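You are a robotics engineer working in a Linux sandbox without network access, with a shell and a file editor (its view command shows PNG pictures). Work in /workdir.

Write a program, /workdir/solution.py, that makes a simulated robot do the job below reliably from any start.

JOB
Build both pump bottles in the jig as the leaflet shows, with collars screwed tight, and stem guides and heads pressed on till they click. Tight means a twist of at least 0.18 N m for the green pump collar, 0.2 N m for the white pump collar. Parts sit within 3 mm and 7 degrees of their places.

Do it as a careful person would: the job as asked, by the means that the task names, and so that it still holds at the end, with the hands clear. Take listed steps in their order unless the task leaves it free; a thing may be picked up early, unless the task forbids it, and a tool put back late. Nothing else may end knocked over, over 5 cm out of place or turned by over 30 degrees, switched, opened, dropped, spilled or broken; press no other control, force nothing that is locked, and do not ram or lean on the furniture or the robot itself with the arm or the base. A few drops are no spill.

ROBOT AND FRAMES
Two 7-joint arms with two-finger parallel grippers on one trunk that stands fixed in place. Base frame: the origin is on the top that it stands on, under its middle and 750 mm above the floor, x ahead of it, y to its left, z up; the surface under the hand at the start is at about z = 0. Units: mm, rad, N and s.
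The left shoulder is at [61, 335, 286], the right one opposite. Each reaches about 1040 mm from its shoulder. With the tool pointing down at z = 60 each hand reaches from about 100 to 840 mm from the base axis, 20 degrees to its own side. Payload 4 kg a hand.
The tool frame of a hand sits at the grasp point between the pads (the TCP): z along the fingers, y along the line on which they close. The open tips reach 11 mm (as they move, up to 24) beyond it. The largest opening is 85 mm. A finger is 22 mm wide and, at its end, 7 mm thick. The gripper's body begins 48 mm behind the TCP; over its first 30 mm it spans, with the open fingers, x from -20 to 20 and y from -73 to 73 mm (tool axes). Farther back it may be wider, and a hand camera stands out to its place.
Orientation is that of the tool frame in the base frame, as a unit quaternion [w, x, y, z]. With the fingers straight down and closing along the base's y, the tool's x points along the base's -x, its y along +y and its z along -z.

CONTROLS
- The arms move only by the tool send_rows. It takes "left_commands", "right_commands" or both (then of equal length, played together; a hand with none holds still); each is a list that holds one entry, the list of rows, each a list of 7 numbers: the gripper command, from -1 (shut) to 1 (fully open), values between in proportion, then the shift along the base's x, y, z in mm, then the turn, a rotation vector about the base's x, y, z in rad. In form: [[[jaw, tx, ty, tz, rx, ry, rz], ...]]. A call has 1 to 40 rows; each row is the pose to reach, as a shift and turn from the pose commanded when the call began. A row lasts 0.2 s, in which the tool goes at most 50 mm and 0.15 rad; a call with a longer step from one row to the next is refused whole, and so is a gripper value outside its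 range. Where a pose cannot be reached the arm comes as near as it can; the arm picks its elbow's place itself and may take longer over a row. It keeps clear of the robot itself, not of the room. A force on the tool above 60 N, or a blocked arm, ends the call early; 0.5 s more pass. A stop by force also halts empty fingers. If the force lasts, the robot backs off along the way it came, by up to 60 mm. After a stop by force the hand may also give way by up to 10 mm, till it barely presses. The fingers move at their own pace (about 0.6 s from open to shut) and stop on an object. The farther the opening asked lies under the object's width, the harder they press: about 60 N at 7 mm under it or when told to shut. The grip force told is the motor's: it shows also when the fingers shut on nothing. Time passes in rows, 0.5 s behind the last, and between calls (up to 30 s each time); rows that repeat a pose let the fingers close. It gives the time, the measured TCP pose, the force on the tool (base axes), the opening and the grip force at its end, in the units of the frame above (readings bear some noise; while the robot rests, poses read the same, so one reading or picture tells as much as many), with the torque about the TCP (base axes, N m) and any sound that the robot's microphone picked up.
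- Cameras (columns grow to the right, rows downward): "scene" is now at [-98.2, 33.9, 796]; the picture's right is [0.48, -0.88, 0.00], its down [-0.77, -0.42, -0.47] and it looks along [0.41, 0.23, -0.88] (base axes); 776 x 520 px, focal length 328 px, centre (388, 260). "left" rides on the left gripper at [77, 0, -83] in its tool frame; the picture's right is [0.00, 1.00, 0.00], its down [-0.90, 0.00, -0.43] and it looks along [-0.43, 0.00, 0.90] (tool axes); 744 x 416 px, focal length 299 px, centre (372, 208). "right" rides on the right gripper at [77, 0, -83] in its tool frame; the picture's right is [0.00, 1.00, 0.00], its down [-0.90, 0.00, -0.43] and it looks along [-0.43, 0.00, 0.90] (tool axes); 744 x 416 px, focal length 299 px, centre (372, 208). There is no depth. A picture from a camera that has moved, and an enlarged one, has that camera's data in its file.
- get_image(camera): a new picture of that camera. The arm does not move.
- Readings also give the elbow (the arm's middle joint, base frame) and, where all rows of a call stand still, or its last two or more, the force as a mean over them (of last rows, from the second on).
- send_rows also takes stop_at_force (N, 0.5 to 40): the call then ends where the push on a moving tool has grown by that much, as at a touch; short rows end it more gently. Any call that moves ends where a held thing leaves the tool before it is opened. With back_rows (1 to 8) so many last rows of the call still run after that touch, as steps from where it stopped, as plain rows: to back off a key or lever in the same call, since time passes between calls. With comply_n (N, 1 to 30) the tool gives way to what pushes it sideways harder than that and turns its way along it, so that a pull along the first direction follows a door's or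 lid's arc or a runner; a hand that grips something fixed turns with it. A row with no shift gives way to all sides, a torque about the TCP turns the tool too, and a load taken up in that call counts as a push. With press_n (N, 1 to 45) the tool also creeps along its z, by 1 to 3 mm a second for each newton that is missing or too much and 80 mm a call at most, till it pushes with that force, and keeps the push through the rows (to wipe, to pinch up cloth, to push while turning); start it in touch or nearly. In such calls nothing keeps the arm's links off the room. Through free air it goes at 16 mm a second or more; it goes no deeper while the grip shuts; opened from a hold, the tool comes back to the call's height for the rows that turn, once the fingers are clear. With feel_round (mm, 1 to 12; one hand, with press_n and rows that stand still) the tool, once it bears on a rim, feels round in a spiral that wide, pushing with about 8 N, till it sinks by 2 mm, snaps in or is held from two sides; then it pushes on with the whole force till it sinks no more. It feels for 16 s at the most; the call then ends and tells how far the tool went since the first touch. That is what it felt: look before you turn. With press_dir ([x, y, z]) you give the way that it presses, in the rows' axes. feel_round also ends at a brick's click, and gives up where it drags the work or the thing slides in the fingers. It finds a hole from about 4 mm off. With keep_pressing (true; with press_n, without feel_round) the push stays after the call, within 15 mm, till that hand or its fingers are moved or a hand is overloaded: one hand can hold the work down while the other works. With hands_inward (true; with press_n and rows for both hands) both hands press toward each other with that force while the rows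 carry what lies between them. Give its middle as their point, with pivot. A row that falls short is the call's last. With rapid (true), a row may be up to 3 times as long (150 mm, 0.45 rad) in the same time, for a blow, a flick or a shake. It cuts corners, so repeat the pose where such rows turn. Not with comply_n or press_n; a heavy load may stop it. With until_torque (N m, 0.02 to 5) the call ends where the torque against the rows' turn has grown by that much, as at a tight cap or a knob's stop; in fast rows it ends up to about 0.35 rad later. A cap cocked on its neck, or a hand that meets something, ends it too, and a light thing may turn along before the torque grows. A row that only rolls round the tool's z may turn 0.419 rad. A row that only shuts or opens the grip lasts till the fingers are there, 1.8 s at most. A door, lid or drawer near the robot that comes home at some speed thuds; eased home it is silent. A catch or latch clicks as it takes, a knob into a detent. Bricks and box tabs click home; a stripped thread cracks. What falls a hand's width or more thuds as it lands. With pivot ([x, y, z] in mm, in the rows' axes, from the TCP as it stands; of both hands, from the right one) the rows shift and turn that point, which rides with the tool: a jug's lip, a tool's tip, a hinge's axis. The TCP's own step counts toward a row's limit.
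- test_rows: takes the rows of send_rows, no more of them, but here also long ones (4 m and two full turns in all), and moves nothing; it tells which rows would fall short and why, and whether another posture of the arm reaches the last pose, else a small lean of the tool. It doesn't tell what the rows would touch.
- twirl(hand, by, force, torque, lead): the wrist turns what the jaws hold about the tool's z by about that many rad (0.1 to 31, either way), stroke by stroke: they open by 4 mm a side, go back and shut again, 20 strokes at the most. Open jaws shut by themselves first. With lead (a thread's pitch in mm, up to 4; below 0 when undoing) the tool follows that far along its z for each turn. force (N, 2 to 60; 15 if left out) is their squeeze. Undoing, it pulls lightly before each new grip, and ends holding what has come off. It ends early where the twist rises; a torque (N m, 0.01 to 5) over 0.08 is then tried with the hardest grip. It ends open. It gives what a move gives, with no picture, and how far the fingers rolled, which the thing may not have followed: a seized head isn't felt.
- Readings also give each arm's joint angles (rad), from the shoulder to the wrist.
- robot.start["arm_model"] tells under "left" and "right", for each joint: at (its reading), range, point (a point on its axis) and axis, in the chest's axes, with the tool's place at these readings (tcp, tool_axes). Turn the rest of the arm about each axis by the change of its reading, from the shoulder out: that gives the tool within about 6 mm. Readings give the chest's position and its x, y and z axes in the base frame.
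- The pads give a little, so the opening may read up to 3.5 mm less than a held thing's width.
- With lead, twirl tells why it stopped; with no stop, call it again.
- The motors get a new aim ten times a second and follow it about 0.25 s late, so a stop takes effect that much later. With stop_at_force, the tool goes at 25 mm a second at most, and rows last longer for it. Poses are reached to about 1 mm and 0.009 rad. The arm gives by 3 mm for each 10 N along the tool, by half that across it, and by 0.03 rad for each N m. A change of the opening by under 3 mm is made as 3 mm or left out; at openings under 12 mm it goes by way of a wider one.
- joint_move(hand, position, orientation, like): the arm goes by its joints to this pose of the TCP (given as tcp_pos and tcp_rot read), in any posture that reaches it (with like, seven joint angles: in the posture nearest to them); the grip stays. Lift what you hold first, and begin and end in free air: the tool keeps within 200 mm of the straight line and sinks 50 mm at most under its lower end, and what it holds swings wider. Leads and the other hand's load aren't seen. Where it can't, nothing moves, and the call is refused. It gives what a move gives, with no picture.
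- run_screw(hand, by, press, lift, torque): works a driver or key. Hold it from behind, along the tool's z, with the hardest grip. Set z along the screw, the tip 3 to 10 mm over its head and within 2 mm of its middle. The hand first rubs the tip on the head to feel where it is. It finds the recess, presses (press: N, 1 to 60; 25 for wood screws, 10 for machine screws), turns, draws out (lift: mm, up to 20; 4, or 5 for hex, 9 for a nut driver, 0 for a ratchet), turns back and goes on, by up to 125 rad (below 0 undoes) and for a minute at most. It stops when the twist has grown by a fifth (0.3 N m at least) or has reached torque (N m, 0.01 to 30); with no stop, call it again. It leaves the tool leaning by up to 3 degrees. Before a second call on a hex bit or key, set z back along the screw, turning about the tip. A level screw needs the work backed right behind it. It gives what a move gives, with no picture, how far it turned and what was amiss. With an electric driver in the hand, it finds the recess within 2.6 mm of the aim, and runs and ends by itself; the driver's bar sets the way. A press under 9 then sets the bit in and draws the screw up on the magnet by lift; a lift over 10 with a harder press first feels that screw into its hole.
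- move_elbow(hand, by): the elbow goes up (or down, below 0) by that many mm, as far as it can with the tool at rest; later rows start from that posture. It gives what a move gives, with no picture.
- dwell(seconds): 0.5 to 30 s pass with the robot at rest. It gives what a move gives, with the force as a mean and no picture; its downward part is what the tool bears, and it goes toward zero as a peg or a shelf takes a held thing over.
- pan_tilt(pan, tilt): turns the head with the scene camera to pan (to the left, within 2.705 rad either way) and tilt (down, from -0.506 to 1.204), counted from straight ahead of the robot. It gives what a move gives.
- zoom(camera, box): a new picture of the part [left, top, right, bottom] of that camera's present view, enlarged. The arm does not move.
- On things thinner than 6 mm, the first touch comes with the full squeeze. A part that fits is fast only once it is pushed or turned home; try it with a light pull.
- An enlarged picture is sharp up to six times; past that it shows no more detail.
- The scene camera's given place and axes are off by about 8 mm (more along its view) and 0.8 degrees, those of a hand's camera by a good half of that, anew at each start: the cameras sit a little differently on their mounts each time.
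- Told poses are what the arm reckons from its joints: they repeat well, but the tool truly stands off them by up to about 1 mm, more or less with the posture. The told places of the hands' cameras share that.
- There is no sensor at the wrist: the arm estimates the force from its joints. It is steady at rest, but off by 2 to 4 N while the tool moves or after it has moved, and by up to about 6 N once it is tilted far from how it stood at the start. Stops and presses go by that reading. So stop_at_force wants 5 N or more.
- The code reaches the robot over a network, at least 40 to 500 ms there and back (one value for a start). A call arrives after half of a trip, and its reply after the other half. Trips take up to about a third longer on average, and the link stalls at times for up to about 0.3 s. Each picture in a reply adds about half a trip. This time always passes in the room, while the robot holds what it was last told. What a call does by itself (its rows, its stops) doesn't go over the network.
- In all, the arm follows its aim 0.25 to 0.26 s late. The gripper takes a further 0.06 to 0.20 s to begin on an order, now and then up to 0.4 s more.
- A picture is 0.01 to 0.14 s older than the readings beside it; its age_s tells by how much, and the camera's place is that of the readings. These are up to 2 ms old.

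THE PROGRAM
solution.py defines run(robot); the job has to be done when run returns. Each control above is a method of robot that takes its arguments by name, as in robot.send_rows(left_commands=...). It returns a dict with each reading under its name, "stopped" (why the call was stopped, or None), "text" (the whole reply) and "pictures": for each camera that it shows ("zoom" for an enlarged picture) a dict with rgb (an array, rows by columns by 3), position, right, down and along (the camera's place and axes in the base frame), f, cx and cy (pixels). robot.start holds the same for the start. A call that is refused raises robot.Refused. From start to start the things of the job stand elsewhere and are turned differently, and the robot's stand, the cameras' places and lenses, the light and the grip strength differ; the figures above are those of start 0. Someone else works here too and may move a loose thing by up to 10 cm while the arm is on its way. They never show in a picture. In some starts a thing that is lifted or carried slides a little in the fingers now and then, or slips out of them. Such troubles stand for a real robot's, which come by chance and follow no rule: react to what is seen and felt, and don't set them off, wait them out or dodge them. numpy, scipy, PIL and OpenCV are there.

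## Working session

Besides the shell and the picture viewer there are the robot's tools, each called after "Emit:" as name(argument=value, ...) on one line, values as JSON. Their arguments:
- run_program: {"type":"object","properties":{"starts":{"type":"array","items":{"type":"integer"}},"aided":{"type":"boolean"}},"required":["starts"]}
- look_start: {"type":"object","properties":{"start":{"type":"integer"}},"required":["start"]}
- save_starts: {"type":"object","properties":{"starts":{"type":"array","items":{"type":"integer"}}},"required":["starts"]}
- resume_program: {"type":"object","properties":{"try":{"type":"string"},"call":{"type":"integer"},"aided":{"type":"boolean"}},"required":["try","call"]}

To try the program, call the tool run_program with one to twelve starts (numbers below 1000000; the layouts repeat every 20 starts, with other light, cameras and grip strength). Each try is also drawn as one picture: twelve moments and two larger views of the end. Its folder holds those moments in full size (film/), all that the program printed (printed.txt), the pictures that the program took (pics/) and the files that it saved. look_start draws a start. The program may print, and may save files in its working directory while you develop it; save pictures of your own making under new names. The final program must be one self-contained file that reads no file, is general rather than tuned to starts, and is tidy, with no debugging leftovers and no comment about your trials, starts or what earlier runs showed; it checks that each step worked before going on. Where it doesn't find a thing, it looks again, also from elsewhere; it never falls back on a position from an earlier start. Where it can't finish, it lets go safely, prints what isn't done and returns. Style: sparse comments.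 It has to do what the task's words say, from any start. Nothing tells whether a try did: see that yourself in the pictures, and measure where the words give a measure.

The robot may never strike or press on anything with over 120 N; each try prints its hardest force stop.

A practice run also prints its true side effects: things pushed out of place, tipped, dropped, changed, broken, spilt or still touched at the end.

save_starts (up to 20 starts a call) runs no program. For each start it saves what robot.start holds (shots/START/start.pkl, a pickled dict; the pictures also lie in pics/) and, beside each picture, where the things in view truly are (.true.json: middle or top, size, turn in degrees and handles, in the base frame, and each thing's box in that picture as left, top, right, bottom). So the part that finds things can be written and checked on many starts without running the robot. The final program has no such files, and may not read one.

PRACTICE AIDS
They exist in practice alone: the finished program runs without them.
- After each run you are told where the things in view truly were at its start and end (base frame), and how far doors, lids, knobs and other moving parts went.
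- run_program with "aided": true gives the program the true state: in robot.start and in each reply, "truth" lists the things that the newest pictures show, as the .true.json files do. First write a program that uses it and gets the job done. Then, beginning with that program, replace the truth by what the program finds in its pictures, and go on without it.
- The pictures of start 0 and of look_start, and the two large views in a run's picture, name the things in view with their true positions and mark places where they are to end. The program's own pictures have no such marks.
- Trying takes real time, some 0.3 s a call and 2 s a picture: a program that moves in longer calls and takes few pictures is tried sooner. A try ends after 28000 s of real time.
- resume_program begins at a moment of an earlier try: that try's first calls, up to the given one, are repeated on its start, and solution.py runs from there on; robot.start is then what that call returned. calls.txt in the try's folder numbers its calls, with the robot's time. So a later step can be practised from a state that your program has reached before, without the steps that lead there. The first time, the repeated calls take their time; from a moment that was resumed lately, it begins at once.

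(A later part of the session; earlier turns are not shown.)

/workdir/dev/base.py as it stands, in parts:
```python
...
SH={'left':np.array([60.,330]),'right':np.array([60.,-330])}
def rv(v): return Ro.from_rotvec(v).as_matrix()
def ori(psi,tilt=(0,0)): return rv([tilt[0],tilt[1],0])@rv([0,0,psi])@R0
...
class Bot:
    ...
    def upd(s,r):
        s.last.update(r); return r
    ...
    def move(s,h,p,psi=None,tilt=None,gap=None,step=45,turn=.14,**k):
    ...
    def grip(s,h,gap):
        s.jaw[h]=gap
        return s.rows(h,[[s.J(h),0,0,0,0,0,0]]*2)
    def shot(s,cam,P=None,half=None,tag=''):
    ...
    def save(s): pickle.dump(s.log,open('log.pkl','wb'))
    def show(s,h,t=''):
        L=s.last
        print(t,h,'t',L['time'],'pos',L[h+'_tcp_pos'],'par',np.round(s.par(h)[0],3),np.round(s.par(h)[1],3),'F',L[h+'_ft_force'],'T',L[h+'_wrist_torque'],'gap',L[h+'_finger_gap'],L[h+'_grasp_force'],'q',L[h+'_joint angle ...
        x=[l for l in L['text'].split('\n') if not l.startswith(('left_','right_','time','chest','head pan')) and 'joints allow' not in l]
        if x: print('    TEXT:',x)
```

View /workdir/tmp/a.png

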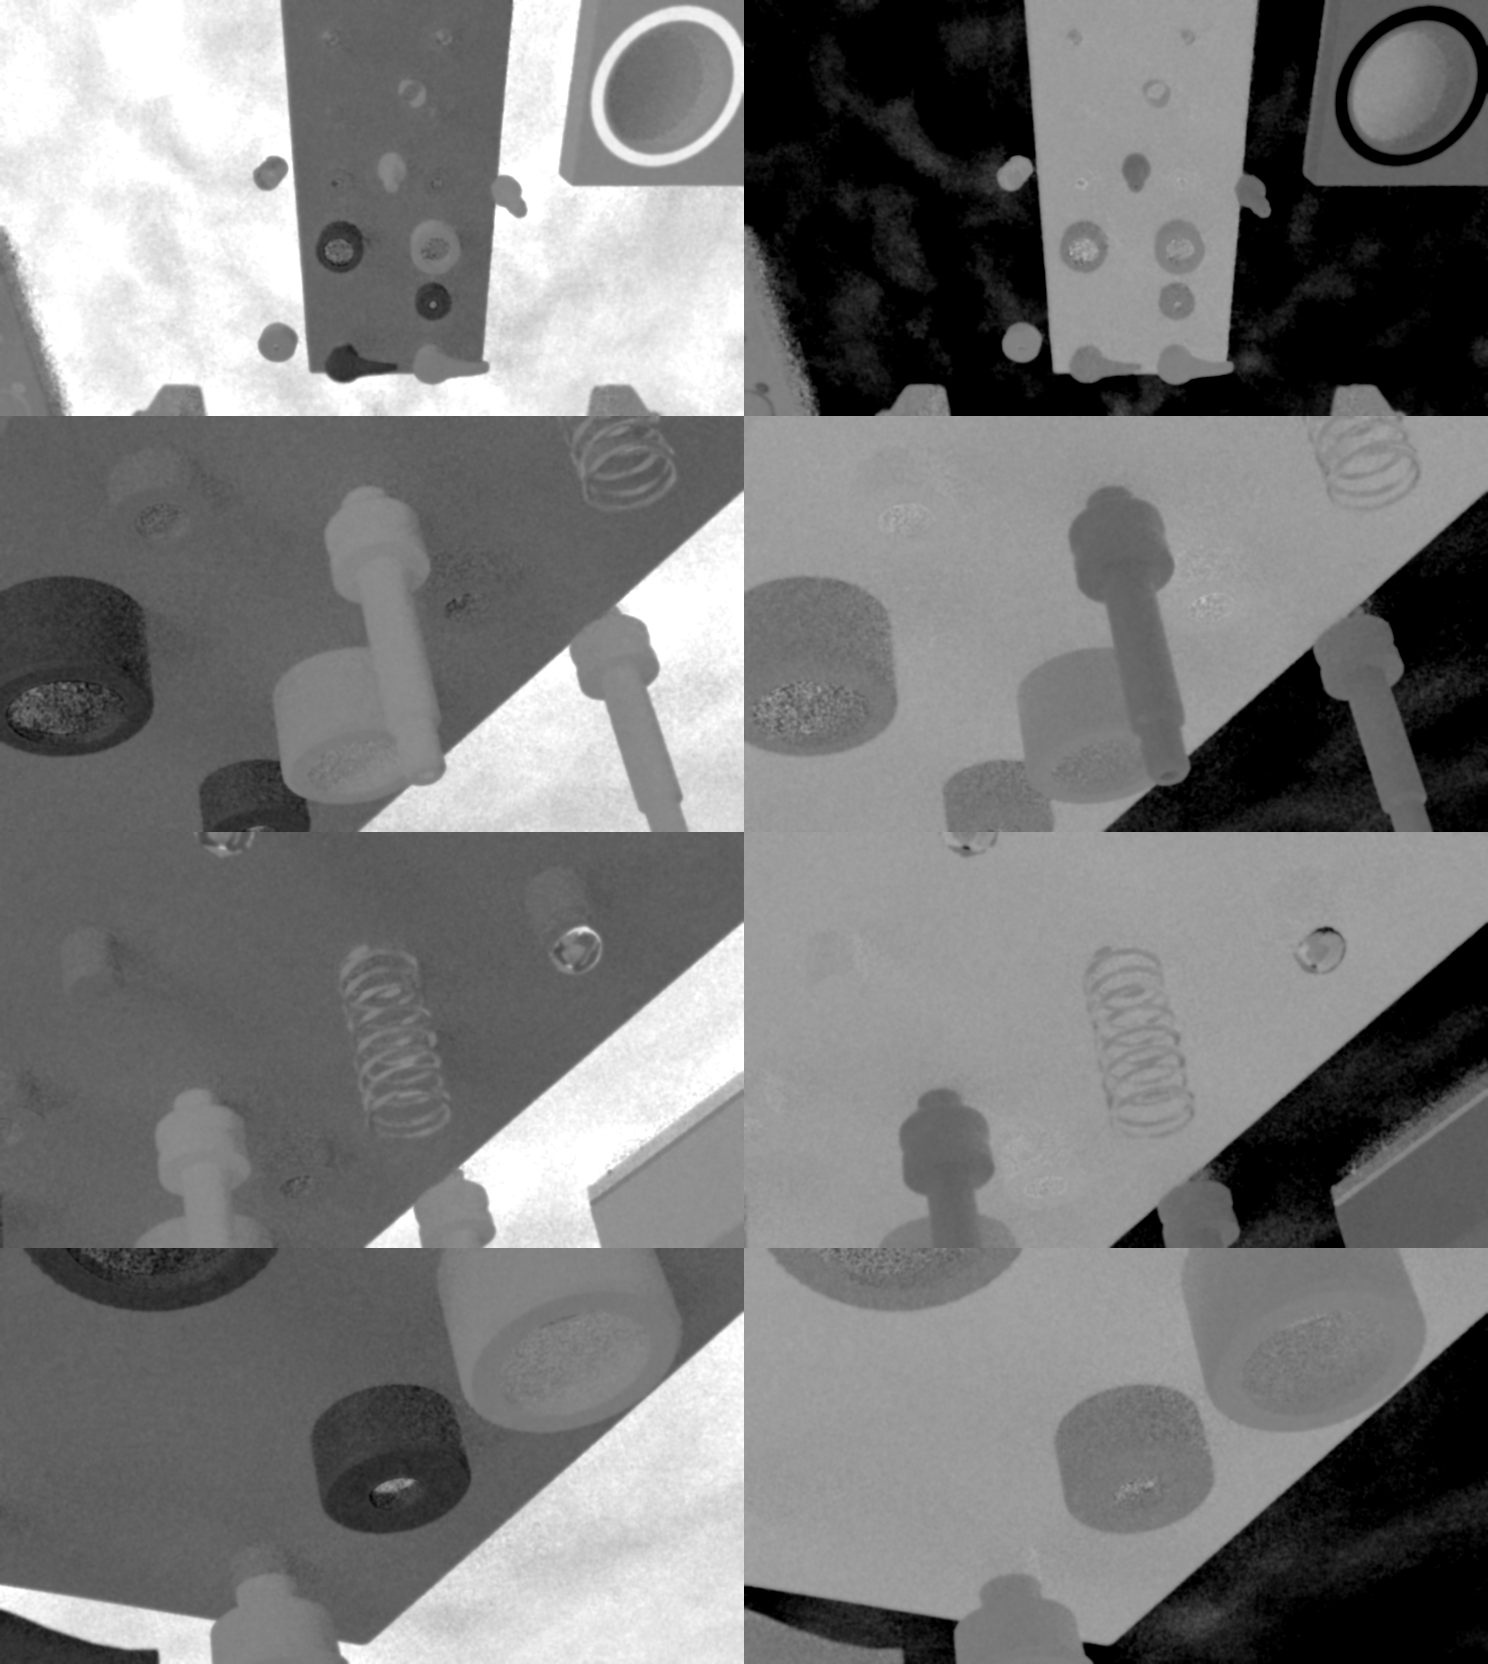

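```bash
cd /workdir; cat > dev/kin.py <<'E'
def fk(m,q):
    R=np.eye(3); t=np.zeros(3); pts=[]
    for a,p,ax,v in zip(m['at'],m['point'],m['axis'],q):
        p=np.array(p); pts.append(R@p+t)
        Q=rv(np.array(ax)/np.linalg.norm(ax)*(v-a)); t=t+R@(p-Q@p); R=R@Q
    return R@np.array(m['tcp'])+t+[0,0,285.8], R@np.array(m['tool_axes']).T, np.array(pts)+[0,0,285.8]
def planar(h,p,R):
    w=p-309.5*R[:,2]-[*SH[h],285.8]; az=np.arctan2(w[1],w[0]); r=np.hypot(w[0],w[1]); d=np.linalg.norm(w)
    q4=np.arccos(np.clip((d*d-420.8**2-314.4**2)/(2*420.8*314.4),-1,1))
    q2=np.arctan2(r,w[2])-np.arctan2(314.4*np.sin(q4),420.8+314.4*np.cos(q4))
    M=(rv([0,0,az])@rv([0,q2+q4,0])).T@R
    a,b,c=Ro.from_matrix(M).as_euler('ZYZ')
    s=1 if h=='right' else -1
    c=(-c+np.pi)%(2*np.pi)-np.pi
    return np.array([s*az,q2,0,q4,s*a,b,s*c])
def jmove(b,h,p,psi,tilt=(0,0)):
    R=ori(psi,tilt); q=Ro.from_matrix(R).as_quat()
    like=planar(h,np.array(p,float),R)
    r=b.upd(b.r.joint_move(hand=h,position=[float(v) for v in p],orientation=[float(q[3]),*map(float,q[:3])],like=[float(v) for v in like]))
    return like
E
cat > tmp/t.py <<'E'
exec(open('dev/base.py').read()); exec(open('dev/kin.py').read())
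s=pickle.load(open('shots/19/start.pkl','rb'))
for h in SH:
    m=s['arm_model'][h]
    for p,psi,t in [((300,100,200),-1.5,(0,0)),((300,250,150),-3,(.3,.2)),((300,250,150),-4,(-.3,-.2))]:
        q=planar(h,np.array(p,float),ori(psi,t)); P,R,_=fk(m,q)
        print(h,q,P,Ro.from_matrix(R@ori(psi,t).T).as_rotvec())
E
python3 tmp/t.py
```

```text
left [ 0.76  0.19  0.    2.02 -0.    0.93  0.74] [299.04  98.96 200.  ] [-0.    0.    3.14]
left [ 0.52  0.35  0.    2.1  -0.19  1.03  2.36] [250.82 163.45 150.06] [-0.86  0.49 -2.78]
left [-0.06  0.03  0.    2.55  0.72  0.48 -1.59] [288.48 437.05 149.91] [0.09 0.01 1.88]
right [ 1.06  0.53  0.    1.51  0.    1.11 -2.56] [298.75 100.69 199.92] [0.   0.   3.14]
right [1.02 0.78 0.   1.27 0.4  0.97 2.47] [467.81 146.79 149.82] [ 0.11  0.18 -2.69]
right [ 1.31  1.13  0.    0.52 -0.27  1.73  0.98] [140.3  292.62 150.04] [-0.18 -0.68 -2.97]
```

```bash
cd /workdir; cat > tmp/t.py <<'E'
exec(open('dev/base.py').read()); exec(open('dev/kin.py').read())
s=pickle.load(open('shots/19/start.pkl','rb'))
for h in SH:
    m=s['arm_model'][h]
    P,R,pts=fk(m,np.zeros(7)); print(h,P,R.round(2).tolist(),pts.round(1).tolist())
    print([Ro.from_matrix(fk(m,np.eye(7)[i])[1]@R.T).as_rotvec().round(2).tolist() for i in range(7)])
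E
python3 tmp/t.py
```

```text
left [  60.    328.58 1330.47] [[-1.0, -0.0, -0.0], [0.0, -1.0, -0.0], [-0.0, -0.0, 1.0]] [[60.0, 330.0, 157.5], [60.0, 335.3, 285.8], [60.0, 341.7, 496.2], [60.0, 335.4, 706.6], [60.0, 329.0, 915.0], [60.1, 328.8, 1021.0], [60.0, 328.6, 1188.5]]
[[-0.0, 0.0, -1.0], [0.0, 1.0, 0.0], [0.0, -0.0, 1.0], [0.0, 1.0, 0.0], [0.0, -0.0, 1.0], [-0.0, 1.0, 0.0], [-0.0, -0.0, 1.0]]
right [  60.21 -328.55 1330.47] [[-1.0, -0.0, 0.0], [0.0, -1.0, 0.0], [0.0, 0.0, 1.0]] [[60.0, -330.0, 157.5], [60.0, -335.4, 285.8], [59.9, -341.8, 496.2], [60.0, -335.3, 706.6], [60.1, -329.0, 915.0], [60.1, -328.8, 1021.0], [60.1, -328.6, 1188.4]]
[[-0.0, -0.0, 1.0], [0.0, 1.0, 0.0], [-0.0, -0.0, -1.0], [0.0, 1.0, -0.0], [-0.0, -0.0, -1.0], [0.0, 1.0, -0.0], [-0.0, -0.0, -1.0]]
```

```bash
cd /workdir; python3 - <<'E'
s=open('dev/kin.py').read()
s=s.replace("""    M=(rv([0,0,az])@rv([0,q2+q4,0])).T@R
    a,b,c=Ro.from_matrix(M).as_euler('ZYZ')
    s=1 if h=='right' else -1
    c=(-c+np.pi)%(2*np.pi)-np.pi
    return np.array([s*az,q2,0,q4,s*a,b,s*c])""","""    M=(rv([0,0,az])@rv([0,q2+q4,0])).T@R@rv([0,0,np.pi])
    a,b,c=Ro.from_matrix(M).as_euler('ZYZ')
    if abs(a)>np.pi/2: a,b,c=a-np.sign(a)*np.pi,-b,c-np.sign(c)*np.pi
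    s=1 if h=='right' else -1
    return np.array([s*az,q2,0,q4,-s*a,b,-s*c])""")
open('dev/kin.py','w').write(s)
E
cat > dev/e2.py <<'E'
import sys,io
def run(robot):
    so=sys.stdout; sys.stdout=open('out.txt','w')
    b=Bot(robot)
    try: go(b)
    finally:
        b.save(); sys.stdout.close(); sys.stdout=so
def go(b):
    def jm(h,p,psi,t=(0,0)):
        like=jmove(b,h,p,psi,t); print('want',p,like); b.show(h,'jm'); print('   elbow',b.last[h+'_elbow'])
    jm('left',[340,443,260],-3.14); b.shot('left',[386,443,130],90,'rack')
    jm('left',[330,408,175],-0.6); b.shot('left',[382,408,135],25,'ch')
    jm('left',[300,440,260],-3.14); b.shot('left',[236,466,80],100,'bot')
    jm('right',[330,40,200],-4.71,(1.13,0))
    H=np.array([330,170,215.])
    for name,P,zt,gap,psi,ln in [('chamber',(382,408),132.5,36,-3.14-.12+1.57,126),('piston',(322,58),45,24,-3.14,54),('spring',(279,69),27,26,-3.14,30),('collar',(372,25),15,42,-3.14,19),('guide',(412,85),11,36,-3.14,12),('head',(452,97),24,36,-1.57,22),('bottle',(238,424),113,45,-3.14,122)]:
        z=zt+23
        jm('left',[*P,z+70],psi); b.grip('left',gap)
        b.move('left',[*P,z],psi,(0,0),step=30); b.move('left',[*P,z],psi,(0,0)); b.show('left',name+' down')
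        b.shot('left',[*P,zt],30,name+'_pre')
        b.grip('left',0); b.show('left',name+' grip')
        b.move('left',[*P,z+(140 if name=='chamber' else 70)],psi,(0,0)); b.show('left','up')
        hz=H+[0,0,70 if ln>100 else 0]
        jm('left',hz,-3.14)
        b.shot('left',hz-[0,0,35],35,name+'_hand')
        b.shot('right',hz-[0,0,15+ln/2],ln/2+12,name+'_side')
        if ln>100: b.shot('right',hz-[0,0,35],30,name+'_side')
        else:
            b.move('left',hz,-3.14,(-.6,0)); b.shot('right',hz+[0,-15,-25],30,name+'_under')
        jm('left',[*P,z+(140 if name=='chamber' else 70)],psi)
        b.move('left',[*P,z+10],psi,(0,0),step=30); b.move('left',[*P,z],psi,(0,0),stop_at_force=8); b.show('left',name+' back')
        b.grip('left',gap)
        b.move('left',[*P,z+70],psi,(0,0)); b.shot('left',[*P,zt],30,name+'_post')
E
cat dev/base.py dev/kin.py dev/e2.py > solution.py
```

```text
(no output)
```

Emit:
run_program(starts=[19], aided=true)

```text
start 19: the program crashed; ended at 64 s after 25 calls; force stops 0; side effects: none; picture: runs/004_start19/film.png
truly, at the start (base frame, mm): empty blue bottle middle [238.0, 424.0, 67.0], turned -7.0 degrees; pump chamber middle [390.0, 478.0, 78.0], turned -7.0 degrees; valve ball middle [252.0, 85.0, 17.0], turned 0.0 degrees; pump spring middle [325.0, -14.0, 15.0], turned 59.0 degrees; pump piston middle [337.0, 127.0, 27.0], turned 39.0 degrees; empty brown bottle middle [234.0, 508.0, 67.0], turned -25.0 degrees; pump chamber middle [382.0, 408.0, 78.0], turned -7.0 degrees; valve ball middle [252.0, 25.0, 17.0], turned 0.0 degrees; pump spring middle [279.0, 69.0, 21.0], turned -128.0 degrees; pump piston middle [322.0, 58.0, 33.0], turned 148.0 degrees; green pump collar middle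 [372.0, 25.0, 15.0], turned 0.0 degrees; green stem guide middle [412.0, 85.0, 12.0], turned 0.0 degrees; green spout head middle [452.0, 37.0, 23.0], turned -90.0 degrees; white pump collar middle [372.0, 85.0, 15.0], turned 0.0 degrees; white stem guide middle [448.0, -23.0, 6.0], turned 114.0 degrees; white spout head middle [452.0, 97.0, 23.0], turned -90.0 degrees
truly, at the end (base frame, mm): empty blue bottle middle [238.0, 424.0, 67.0], turned -7.0 degrees; pump chamber middle [390.0, 478.0, 78.0], turned -7.0 degrees; pump spring middle [325.0, -14.0, 15.0], turned 59.0 degrees; pump piston middle [337.0, 127.0, 27.0], turned 39.0 degrees; empty brown bottle middle [234.0, 508.0, 67.0], turned -25.0 degrees; pump chamber middle [382.0, 409.0, 78.0], turned -7.0 degrees; pump spring middle [279.0, 69.0, 21.0], turned -128.0 degrees; pump piston middle [322.0, 58.0, 33.0], turned 148.0 degrees; green pump collar middle [372.0, 25.0, 15.0], turned 0.0 degrees; green stem guide middle [412.0, 85.0, 12.0], turned 0.0 degrees; green spout head middle [452.0, 37.0, 23.0], turned -90.0 degrees; white pump collar middle [372.0, 85.0, 15.0], turned 0.0 degrees; white spout head middle [452.0, 97.0, 23.0], turned -90.0 degrees; pump parts board middle [352.0, 60.0, 10.0], turned -90.0 degrees; chamber board middle [312.0, 453.0, 64.0], turned -97.0 degrees; pump jig middle [278.0, 250.0, 16.0], turned -90.0 degrees
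Traceback (most recent call last):
  File "solution.py", line 89, in run
    try: go(b)
         ~~^^^
  File "solution.py", line 102, in go
    jm('left',[*P,z+70],psi); b.grip('left',gap)
    ~~^^^^^^^^^^^^^^^^^^^^^^
  File "solution.py", line 94, in jm
    like=jmove(b,h,p,psi,t); print('want',p,like); b.show(h,'jm'); print('   elbow',b.last[h+'_elbow'])
  File "solution.py", line 83, in jmove
    r=b.upd(b.r.joint_move(hand=h,position=[float(v) for v in p],orientation=[float(q[3]),*map(float,q[:3])],like=[float(v) for v in like]))
            ~~~~~~~~~~~~~~^^^^^^^^^^^^^^^^^^^^^^^^^^^^^^^^^^^^^^^^^^^^^^^^^^^^^^^^^^^^^^^^^^^^^^^^^^^^^^^^^^^^^^^^^^^^^^^^^^^^^^^^^^^^^^^^^
Refused: it found no way there; nothing moved
```

```bash
cd /workdir; cut -c1-215 runs/004_start19/out.txt; cat runs/004_start19/calls.txt | tr '\n' ';';  python3 -c "
import pickle,cv2,numpy as np
L=pickle.load(open('runs/004_start19/log.pkl','rb'))
print([l['tag'] for l in L])
for t in L[-1]['truth']: print(t)
a=[l['pic']['rgb'][:,:,::-1] for l in L]
cv2.imwrite('tmp/a.png',np.vstack([np.hstack(a[2*i:2*i+2]) for i in range(4)]))
"
```

```text
want [340, 443, 260] [-0.38  0.04  0.    1.98  0.    1.12  0.38]
jm left t 9.4 pos [340.1, 442.6, 260.0] par -3.138 [-0. -0.] F [-0.1, 0.7, -0.8] T [-0.12, 0.11, 0.0] gap 85.2 0.0 q [-0.223, 0.042, 0.173, 1.979, -0.009, 1.122, 0.394] stop None
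   elbow [77.0, 339.1, 705.9]
want [330, 408, 175] [-0.28  0.13  0.    2.21  0.    0.8  -2.26]
jm left t 18.4 pos [330.0, 407.8, 174.9] par -0.601 [0. 0.] F [-0.1, 0.1, -0.1] T [-0.01, 0.16, 0.06] gap 85.2 0.0 q [-0.211, 0.129, 0.082, 2.21, -0.014, 0.803, -2.239] stop None
   elbow [113.0, 346.8, 702.9]
want [300, 440, 260] [-0.43 -0.05  0.    2.07  0.    1.12  0.43]
jm left t 27.7 pos [300.4, 439.9, 260.4] par -3.138 [0. 0.] F [0.8, -0.6, -0.5] T [0.06, 0.12, -0.07] gap 85.2 0.1 q [-0.356, -0.047, 0.072, 2.066, 0.007, 1.122, 0.422] stop None
   elbow [39.9, 328.0, 705.9]
want [330, 40, 200] [ 0.32  0.57  0.    2.39  1.34 -1.08  2.94]
jm right t 36.4 pos [329.9, 40.3, 200.6] par 1.571 [ 1.13 -0.  ] F [-1.5, 0.3, 0.0] T [0.06, -0.03, -0.34] gap 85.2 0.1 q [0.284, 0.567, -0.049, 2.386, 1.337, -1.052, 2.948] stop None
   elbow [278.1, -272.0, 641.0]
want [382, 408, 225.5] [-0.24  0.15  0.    1.97  0.    1.01 -1.21]
jm left t 42.1 pos [382.1, 408.1, 225.0] par -1.691 [0.   0.01] F [-0.5, -0.1, 0.3] T [-0.14, 0.07, 0.14] gap 85.2 0.2 q [-0.187, 0.157, 0.059, 1.974, -0.007, 1.016, -1.201] stop None
   elbow [124.2, 347.8, 701.1]
chamber down left t 46.4 pos [382.4, 407.2, 155.1] par -1.691 [-0.   -0.01] F [-0.7, -0.2, -0.5] T [-0.05, 0.05, 0.12] gap 35.6 0.0 q [-0.239, 0.269, 0.003, 2.107, -0.007, 0.761, -1.203] stop None
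chamber grip left t 48.5 pos [382.3, 407.2, 155.2] par -1.691 [-0.   -0.01] F [-0.6, -0.1, -0.4] T [-0.05, 0.05, 0.12] gap 19.6 56.9 q [-0.239, 0.269, 0.003, 2.107, -0.007, 0.761, -1.203] stop None
up left t 50.1 pos [381.0, 408.5, 296.1] par -1.684 [ 0. -0.] F [0.2, -1.0, -2.2] T [0.14, 0.1, 0.06] gap 19.6 56.5 q [-0.225, 0.075, 0.019, 1.819, 0.0, 1.246, -1.215] stop None
want [330. 170. 285.] [ 0.53  0.05  0.    1.89  0.    1.21 -0.54]
jm left t 53.1 pos [329.9, 169.4, 285.1] par -3.138 [-0.  0.] F [0.5, -0.4, -0.4] T [0.14, 0.31, 0.09] gap 19.6 56.4 q [0.511, 0.049, -0.021, 1.885, 0.0, 1.21, -0.536] stop None
   elbow [81.0, 325.1, 706.2]
want [382, 408, 295.5] [-0.24  0.08  0.    1.82  0.    1.25 -1.21]
jm left t 57.5 pos [381.6, 409.0, 295.2] par -1.69 [-0.  0.] F [0.2, -0.7, -0.9] T [0.13, -0.14, 0.09] gap 19.6 56.7 q [-0.141, 0.077, 0.113, 1.819, -0.012, 1.246, -1.194] stop None
   elbow [92.1, 340.1, 704.8]
chamber back left t 60.6 pos [382.0, 407.0, 155.5] par -1.691 [0.01 0.01] F [0.2, 0.5, -0.1] T [-0.04, 0.16, 0.23] gap 19.6 56.6 q [-0.223, 0.272, 0.01, 2.101, 0.005, 0.77, -1.22] stop None
1 9.4 s joint_move;2 9.7 s zoom;3 18.4 s joint_move;4 18.8 s zoom;5 27.7 s joint_move;6 28.0 s zoom;7 36.4 s joint_move;8 42.1 s joint_move;9 43.9 s send_rows;10 45.3 s send_rows;11 46.4 s send_rows;12 46.6 s zoom;13 48.5 s send_rows;14 50.1 s send_rows;15 53.1 s joint_move;16 53.5 s zoom;17 53.9 s zoom;18 54.4 s zoom;19 57.5 s joint_move;20 59.3 s send_rows;21 60.6 s send_rows;22 62.2 s send_rows;23 63.4 s send_rows;24 63.6 s zoom;['rack', 'ch', 'bot', 'chamber_pre', 'chamber_hand', 'chamber_side', 'chamber_side', 'chamber_post']
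{'name': 'empty blue bottle', 'centre': [238.0, 424.0, 67.0], 'size': [58.0, 58.0, 122.0], 'yaw': -7.0, 'tilt': 0, 'foot_top_z': [6.0, 128.0]}
{'name': 'pump chamber', 'centre': [390.0, 478.0, 78.0], 'size': [24.0, 24.0, 126.0], 'yaw': -7.0, 'tilt': 0, 'foot_top_z': [15.0, 141.0]}
{'name': 'valve ball', 'centre': [252.0, 85.0, 17.0], 'size': [9.0, 9.0, 9.0], 'yaw': 0.0, 'tilt': 0, 'foot_top_z': [13.0, 22.0]}
{'name': 'pump spring', 'centre': [325.0, -14.0, 15.0], 'size': [14.0, 13.0, 30.0], 'yaw': 59.0, 'tilt': 0, 'foot_top_z': [0.0, 30.0]}
{'name': 'pump piston', 'centre': [337.0, 127.0, 27.0], 'size': [16.0, 16.0, 54.0], 'yaw': 39.0, 'tilt': 0, 'foot_top_z': [0.0, 54.0]}
{'name': 'empty brown bottle', 'centre': [234.0, 508.0, 67.0], 'size': [58.0, 58.0, 122.0], 'yaw': -25.0, 'tilt': 0, 'foot_top_z': [6.0, 128.0]}
{'name': 'pump chamber', 'centre': [382.0, 409.0, 78.0], 'size': [24.0, 24.0, 126.0], 'yaw': -7.0, 'tilt': 0, 'foot_top_z': [15.0, 141.0]}
{'name': 'valve ball', 'centre': [252.0, 25.0, 17.0], 'size': [9.0, 9.0, 9.0], 'yaw': 0.0, 'tilt': 0, 'foot_top_z': [13.0, 22.0]}
{'name': 'pump spring', 'centre': [279.0, 69.0, 21.0], 'size': [14.0, 13.0, 30.0], 'yaw': -128.0, 'tilt': 0, 'foot_top_z': [6.0, 36.0]}
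{'name': 'pump piston', 'centre': [322.0, 58.0, 33.0], 'size': [16.0, 16.0, 54.0], 'yaw': 148.0, 'tilt': 0, 'foot_top_z': [6.0, 60.0]}
{'name': 'green pump collar', 'centre': [372.0, 25.0, 15.0], 'size': [29.0, 29.0, 18.0], 'yaw': 0.0, 'tilt': 0, 'foot_top_z': [6.0, 25.0]}
{'name': 'green stem guide', 'centre': [412.0, 85.0, 12.0], 'size': [24.0, 24.0, 12.0], 'yaw': 0.0, 'tilt': 0, 'foot_top_z': [6.0, 18.0]}
{'name': 'green spout head', 'centre': [452.0, 37.0, 23.0], 'size': [49.0, 24.0, 22.0], 'yaw': -90.0, 'tilt': 0, 'foot_top_z': [12.0, 34.0]}
{'name': 'white pump collar', 'centre': [372.0, 85.0, 15.0], 'size': [29.0, 29.0, 18.0], 'yaw': 0.0, 'tilt': 0, 'foot_top_z': [6.0, 25.0]}
{'name': 'white stem guide', 'centre': [448.0, -23.0, 6.0], 'size': [24.0, 24.0, 12.0], 'yaw': 114.0, 'tilt': 0, 'foot_top_z': [0.0, 12.0]}
{'name': 'white spout head', 'centre': [452.0, 97.0, 23.0], 'size': [49.0, 24.0, 22.0], 'yaw': -90.0, 'tilt': 0, 'foot_top_z': [12.0, 34.0]}
```

View /workdir/tmp/a.png

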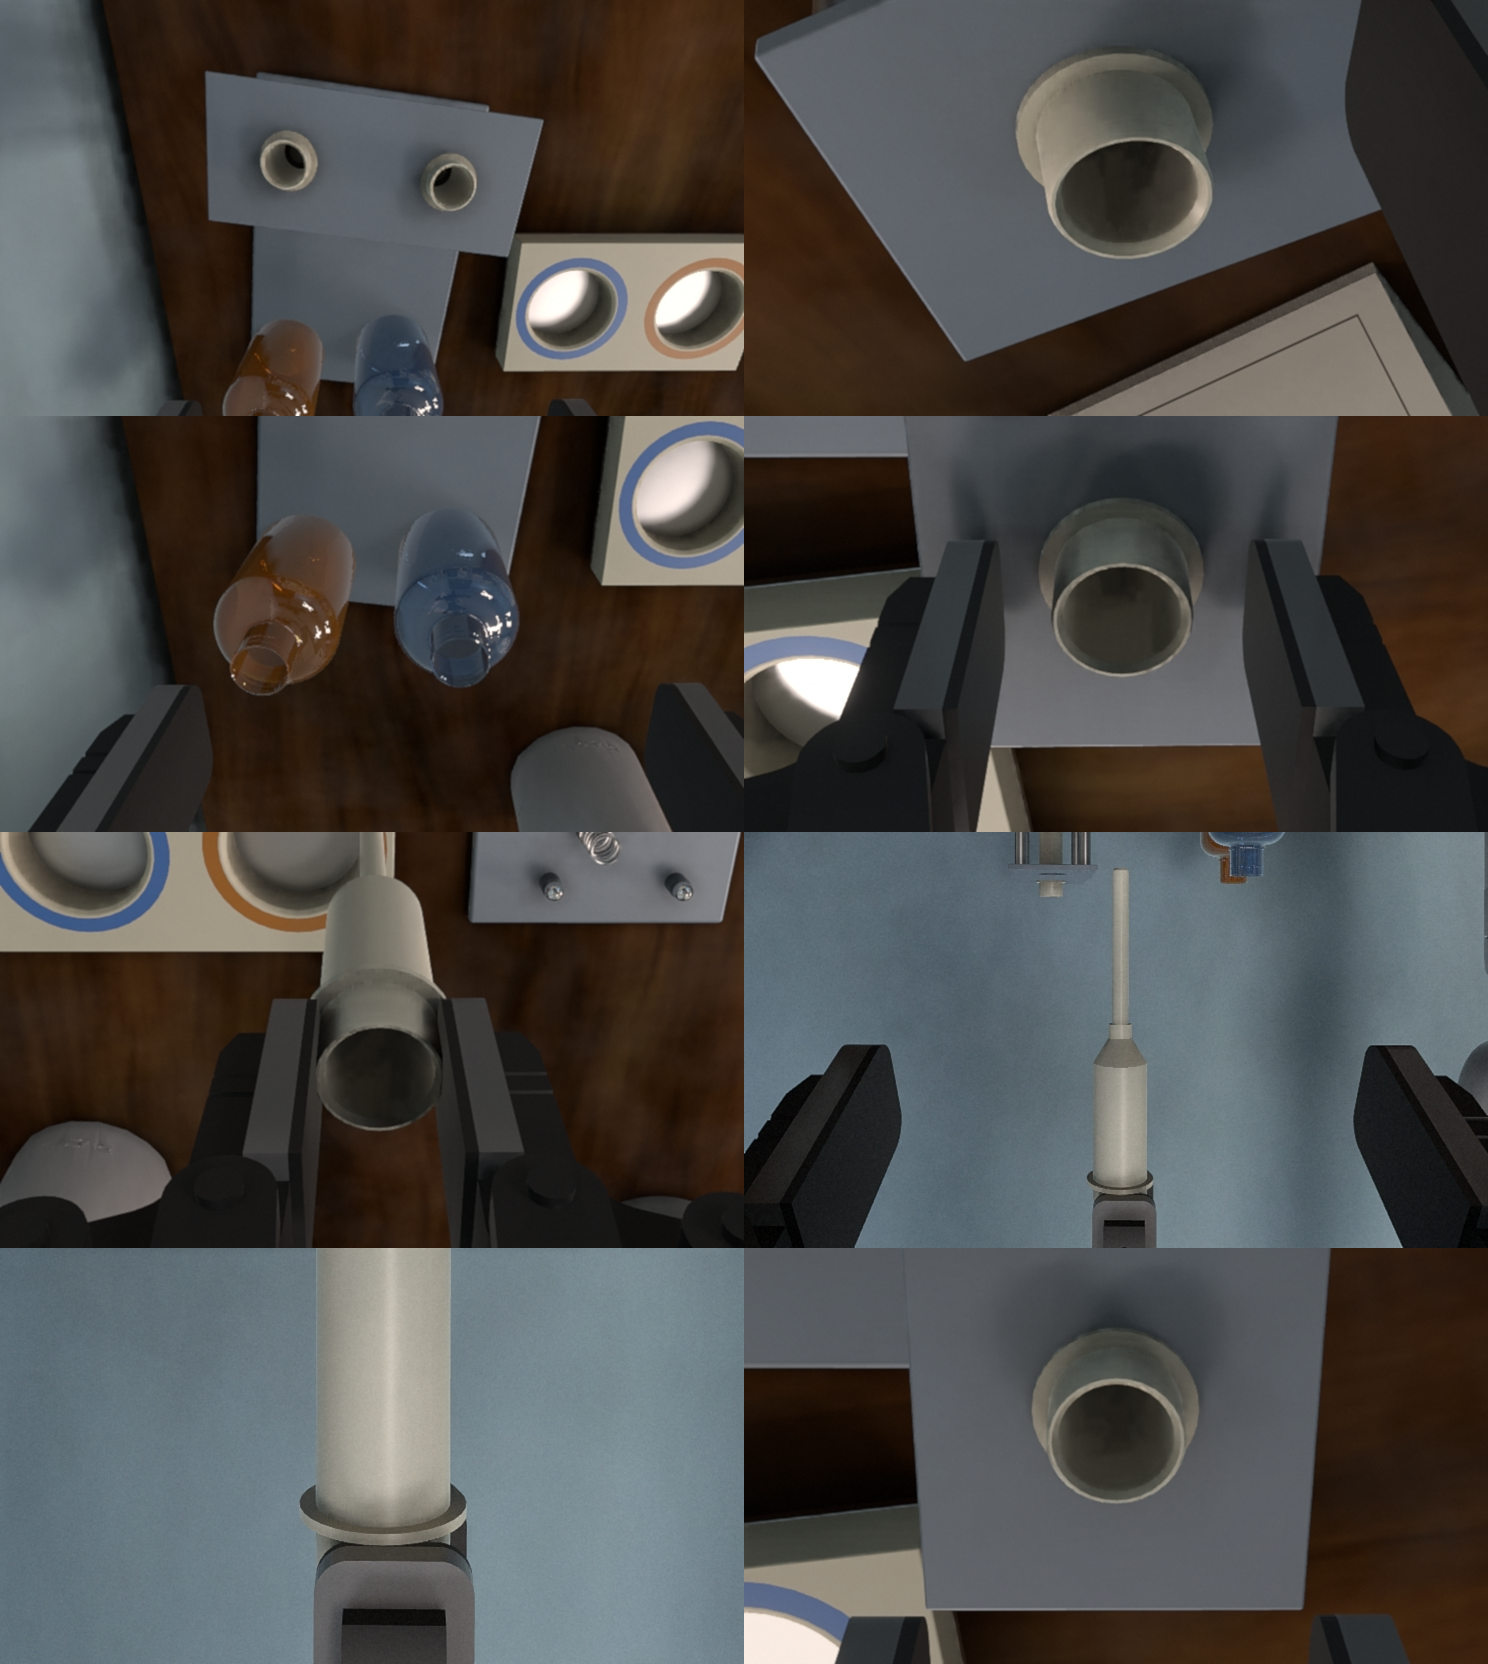

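```bash
cd /workdir; python3 - <<'E'
s=open('dev/e2.py').read()
s=s.replace("""    jm('left',[340,443,260],-3.14); b.shot('left',[386,443,130],90,'rack')
    jm('left',[330,408,175],-0.6); b.shot('left',[382,408,135],25,'ch')
    jm('left',[300,440,260],-3.14); b.shot('left',[236,466,80],100,'bot')
    jm('right',[330,40,200],-4.71,(1.13,0))
""","""    jm('right',[420,-160,260],-4.71,(1.13,0))
""").replace("('chamber',(382,408),132.5,36,-3.14-.12+1.57,126),","")
s=s.replace("""        b.shot('right',hz-[0,0,15+ln/2]""","""        b.move('right',[330,50,200]); b.shot('right',hz-[0,0,15+ln/2]""")
s=s.replace("""'_under')
""","""'_under')
        b.move('right',[420,-160,260])
""")
open('dev/e2.py','w').write(s)
E
cat dev/base.py dev/kin.py dev/e2.py > solution.py
```

```text
(no output)
```

Emit:
run_program(starts=[19])

```text
start 19: the program ran to its end; ended at 204 s after 120 calls; force stops 0; side effects: none; picture: runs/005_start19/film.png
truly, at the start (base frame, mm): empty blue bottle middle [238.0, 424.0, 67.0], turned -7.0 degrees; pump chamber middle [390.0, 478.0, 78.0], turned -7.0 degrees; valve ball middle [252.0, 85.0, 17.0], turned 0.0 degrees; pump spring middle [325.0, -14.0, 15.0], turned 59.0 degrees; pump piston middle [337.0, 127.0, 27.0], turned 39.0 degrees; empty brown bottle middle [234.0, 508.0, 67.0], turned -25.0 degrees; pump chamber middle [382.0, 408.0, 78.0], turned -7.0 degrees; valve ball middle [252.0, 25.0, 17.0], turned 0.0 degrees; pump spring middle [279.0, 69.0, 21.0], turned -128.0 degrees; pump piston middle [322.0, 58.0, 33.0], turned 148.0 degrees; green pump collar middle [372.0, 25.0, 15.0], turned 0.0 degrees; green stem guide middle [412.0, 85.0, 12.0], turned 0.0 degrees; green spout head middle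 [452.0, 37.0, 23.0], turned -90.0 degrees; white pump collar middle [372.0, 85.0, 15.0], turned 0.0 degrees; white stem guide middle [448.0, -23.0, 6.0], turned 114.0 degrees; white spout head middle [452.0, 97.0, 23.0], turned -90.0 degrees
truly, at the end (base frame, mm): empty blue bottle middle [238.0, 424.0, 67.0], turned -8.0 degrees; pump chamber middle [390.0, 478.0, 78.0], turned -7.0 degrees; valve ball middle [251.0, 85.0, 17.0], turned 0.0 degrees; pump spring middle [325.0, -14.0, 15.0], turned 59.0 degrees; pump piston middle [337.0, 127.0, 27.0], turned 39.0 degrees; empty brown bottle middle [234.0, 508.0, 67.0], turned -25.0 degrees; pump chamber middle [382.0, 408.0, 78.0], turned -7.0 degrees; pump spring middle [277.0, 69.0, 21.0], turned -128.0 degrees; pump piston middle [321.0, 59.0, 33.0], turned 148.0 degrees; green pump collar middle [371.0, 25.0, 15.0], turned 0.0 degrees; green stem guide middle [411.0, 86.0, 12.0], turned 0.0 degrees; green spout head middle [451.0, 38.0, 23.0], turned -90.0 degrees; white pump collar middle [371.0, 85.0, 15.0], turned 0.0 degrees; white stem guide middle [448.0, -23.0, 6.0], turned 114.0 degrees; white spout head middle [451.0, 98.0, 23.0], turned -90.0 degrees; black spray button middle [395.0, -248.0, 113.0], slid to -0.0 (shut 0.0, open 6.0)
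truly, parts that move: black spray button slides from 0 (shut) to 6 (open) mm: -0 at the start, -0 to -0 on the way, -0 at the end
```

```bash
cd /workdir; R=$(ls -d runs/* | tail -1); grep -E "grip|back|TEXT" $R/out.txt | cut -c1-150;  python3 -c "
import pickle,cv2,numpy as np
L=pickle.load(open('$R/log.pkl','rb'))
print([l['tag'] for l in L])
a=[l['pic']['rgb'][:,172:572,::-1] for l in L if l['tag'][-4:] in('side','nder','hand')]
cv2.imwrite('tmp/a.png',np.vstack([np.hstack([a[3*j+i] for j in range(3)]) for i in range(3)]))
cv2.imwrite('tmp/b.png',np.vstack([np.hstack([a[3*j+i] for j in range(3,6)]) for i in range(3)]))
"
```

```text
piston grip left t 21.4 pos [322.3, 57.3, 68.2] par -3.134 [-0.01  0.01] F [-0.6, -0.8, -0.7] T [0.13, 0.04, 0.08] gap 8.0 57.1 q [0.78, 0.539, -0.019
piston back left t 39.4 pos [321.6, 58.3, 68.0] par -3.142 [-0.01 -0.  ] F [-0.6, -1.0, 0.5] T [0.09, 0.05, 0.25] gap 8.0 56.6 q [0.789, 0.536, -0.012
spring grip left t 49.6 pos [279.4, 68.8, 50.4] par -3.14 [-0. -0.] F [-0.2, -0.9, -1.7] T [0.08, 0.01, 0.03] gap 13.6 56.7 q [0.859, 0.536, -0.012, 2
spring back left t 68.2 pos [278.8, 68.9, 50.3] par -3.14 [0. 0.] F [-0.5, 0.2, -0.3] T [0.03, 0.02, 0.21] gap 13.6 56.4 q [0.867, 0.536, -0.003, 2.19
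collar grip left t 79.0 pos [372.7, 24.4, 38.7] par -3.14 [-0. -0.] F [-0.1, -0.2, -0.6] T [0.06, -0.06, 0.08] gap 29.1 56.6 q [0.771, 0.682, 0.002, 1
collar back left t 98.4 pos [372.9, 24.8, 38.7] par -3.148 [-0. -0.] F [0.5, 0.9, 0.1] T [-0.11, 0.19, 0.24] gap 29.1 56.7 q [0.78, 0.682, 0.017, 1.88
guide grip left t 108.7 pos [412.0, 85.0, 33.3] par -3.148 [0. 0.] F [-0.8, -0.1, -1.4] T [0.04, -0.05, 0.03] gap 23.6 56.8 q [0.616, 0.686, 0.017, 1.
guide back left t 126.5 pos [411.2, 84.9, 33.3] par -3.148 [-0.  0.] F [0.4, 0.5, -0.5] T [-0.01, 0.18, 0.2] gap 23.6 56.5 q [0.62, 0.684, 0.019, 1.91
head grip left t 140.7 pos [452.5, 96.4, 47.5] par -1.571 [-0.  0.] F [-0.8, -0.1, -1.3] T [0.05, 0.04, 0.07] gap 24.0 56.6 q [0.555, 0.693, 0.033, 1.
head back left t 165.9 pos [451.7, 97.2, 47.4] par -1.568 [-0.  0.] F [-0.1, -0.4, 0.3] T [0.1, 0.05, 0.19] gap 24.0 56.8 q [0.545, 0.693, 0.021, 1.81
bottle grip left t 183.4 pos [238.1, 423.1, 136.0] par -3.136 [ 0.01 -0.  ] F [-0.7, -0.6, 0.3] T [0.13, -0.01, 0.09] gap 24.0 57.0 q [-0.403, 0.052, 
bottle back left t 201.1 pos [238.3, 423.4, 135.9] par -3.134 [0. 0.] F [0.4, 0.4, 0.0] T [0.0, 0.15, 0.21] gap 24.0 56.2 q [-0.471, 0.059, 0.017, 2.4
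['piston_pre', 'piston_hand', 'piston_side', 'piston_under', 'piston_post', 'spring_pre', 'spring_hand', 'spring_side', 'spring_under', 'spring_post', 'collar_pre', 'collar_hand', 'collar_side', 'collar_under', 'collar_post', 'guide_pre', 'guide_hand', 'guide_side', 'guide_under', 'guide_post', 'head_pre', 'head_hand', 'head_side', 'head_under', 'head_post', 'bottle_pre', 'bottle_hand', 'bottle_side', 'bottle_side', 'bottle_post']
```

```bash
cd /workdir; python3 -c "
import cv2,numpy as np
a=cv2.imread('tmp/a.png');b=cv2.imread('tmp/b.png')
cv2.imwrite('tmp/c.png',cv2.resize(np.hstack([a,b]),None,fx=.8,fy=.8,interpolation=cv2.INTER_AREA))"
```

```text
(no output)
```

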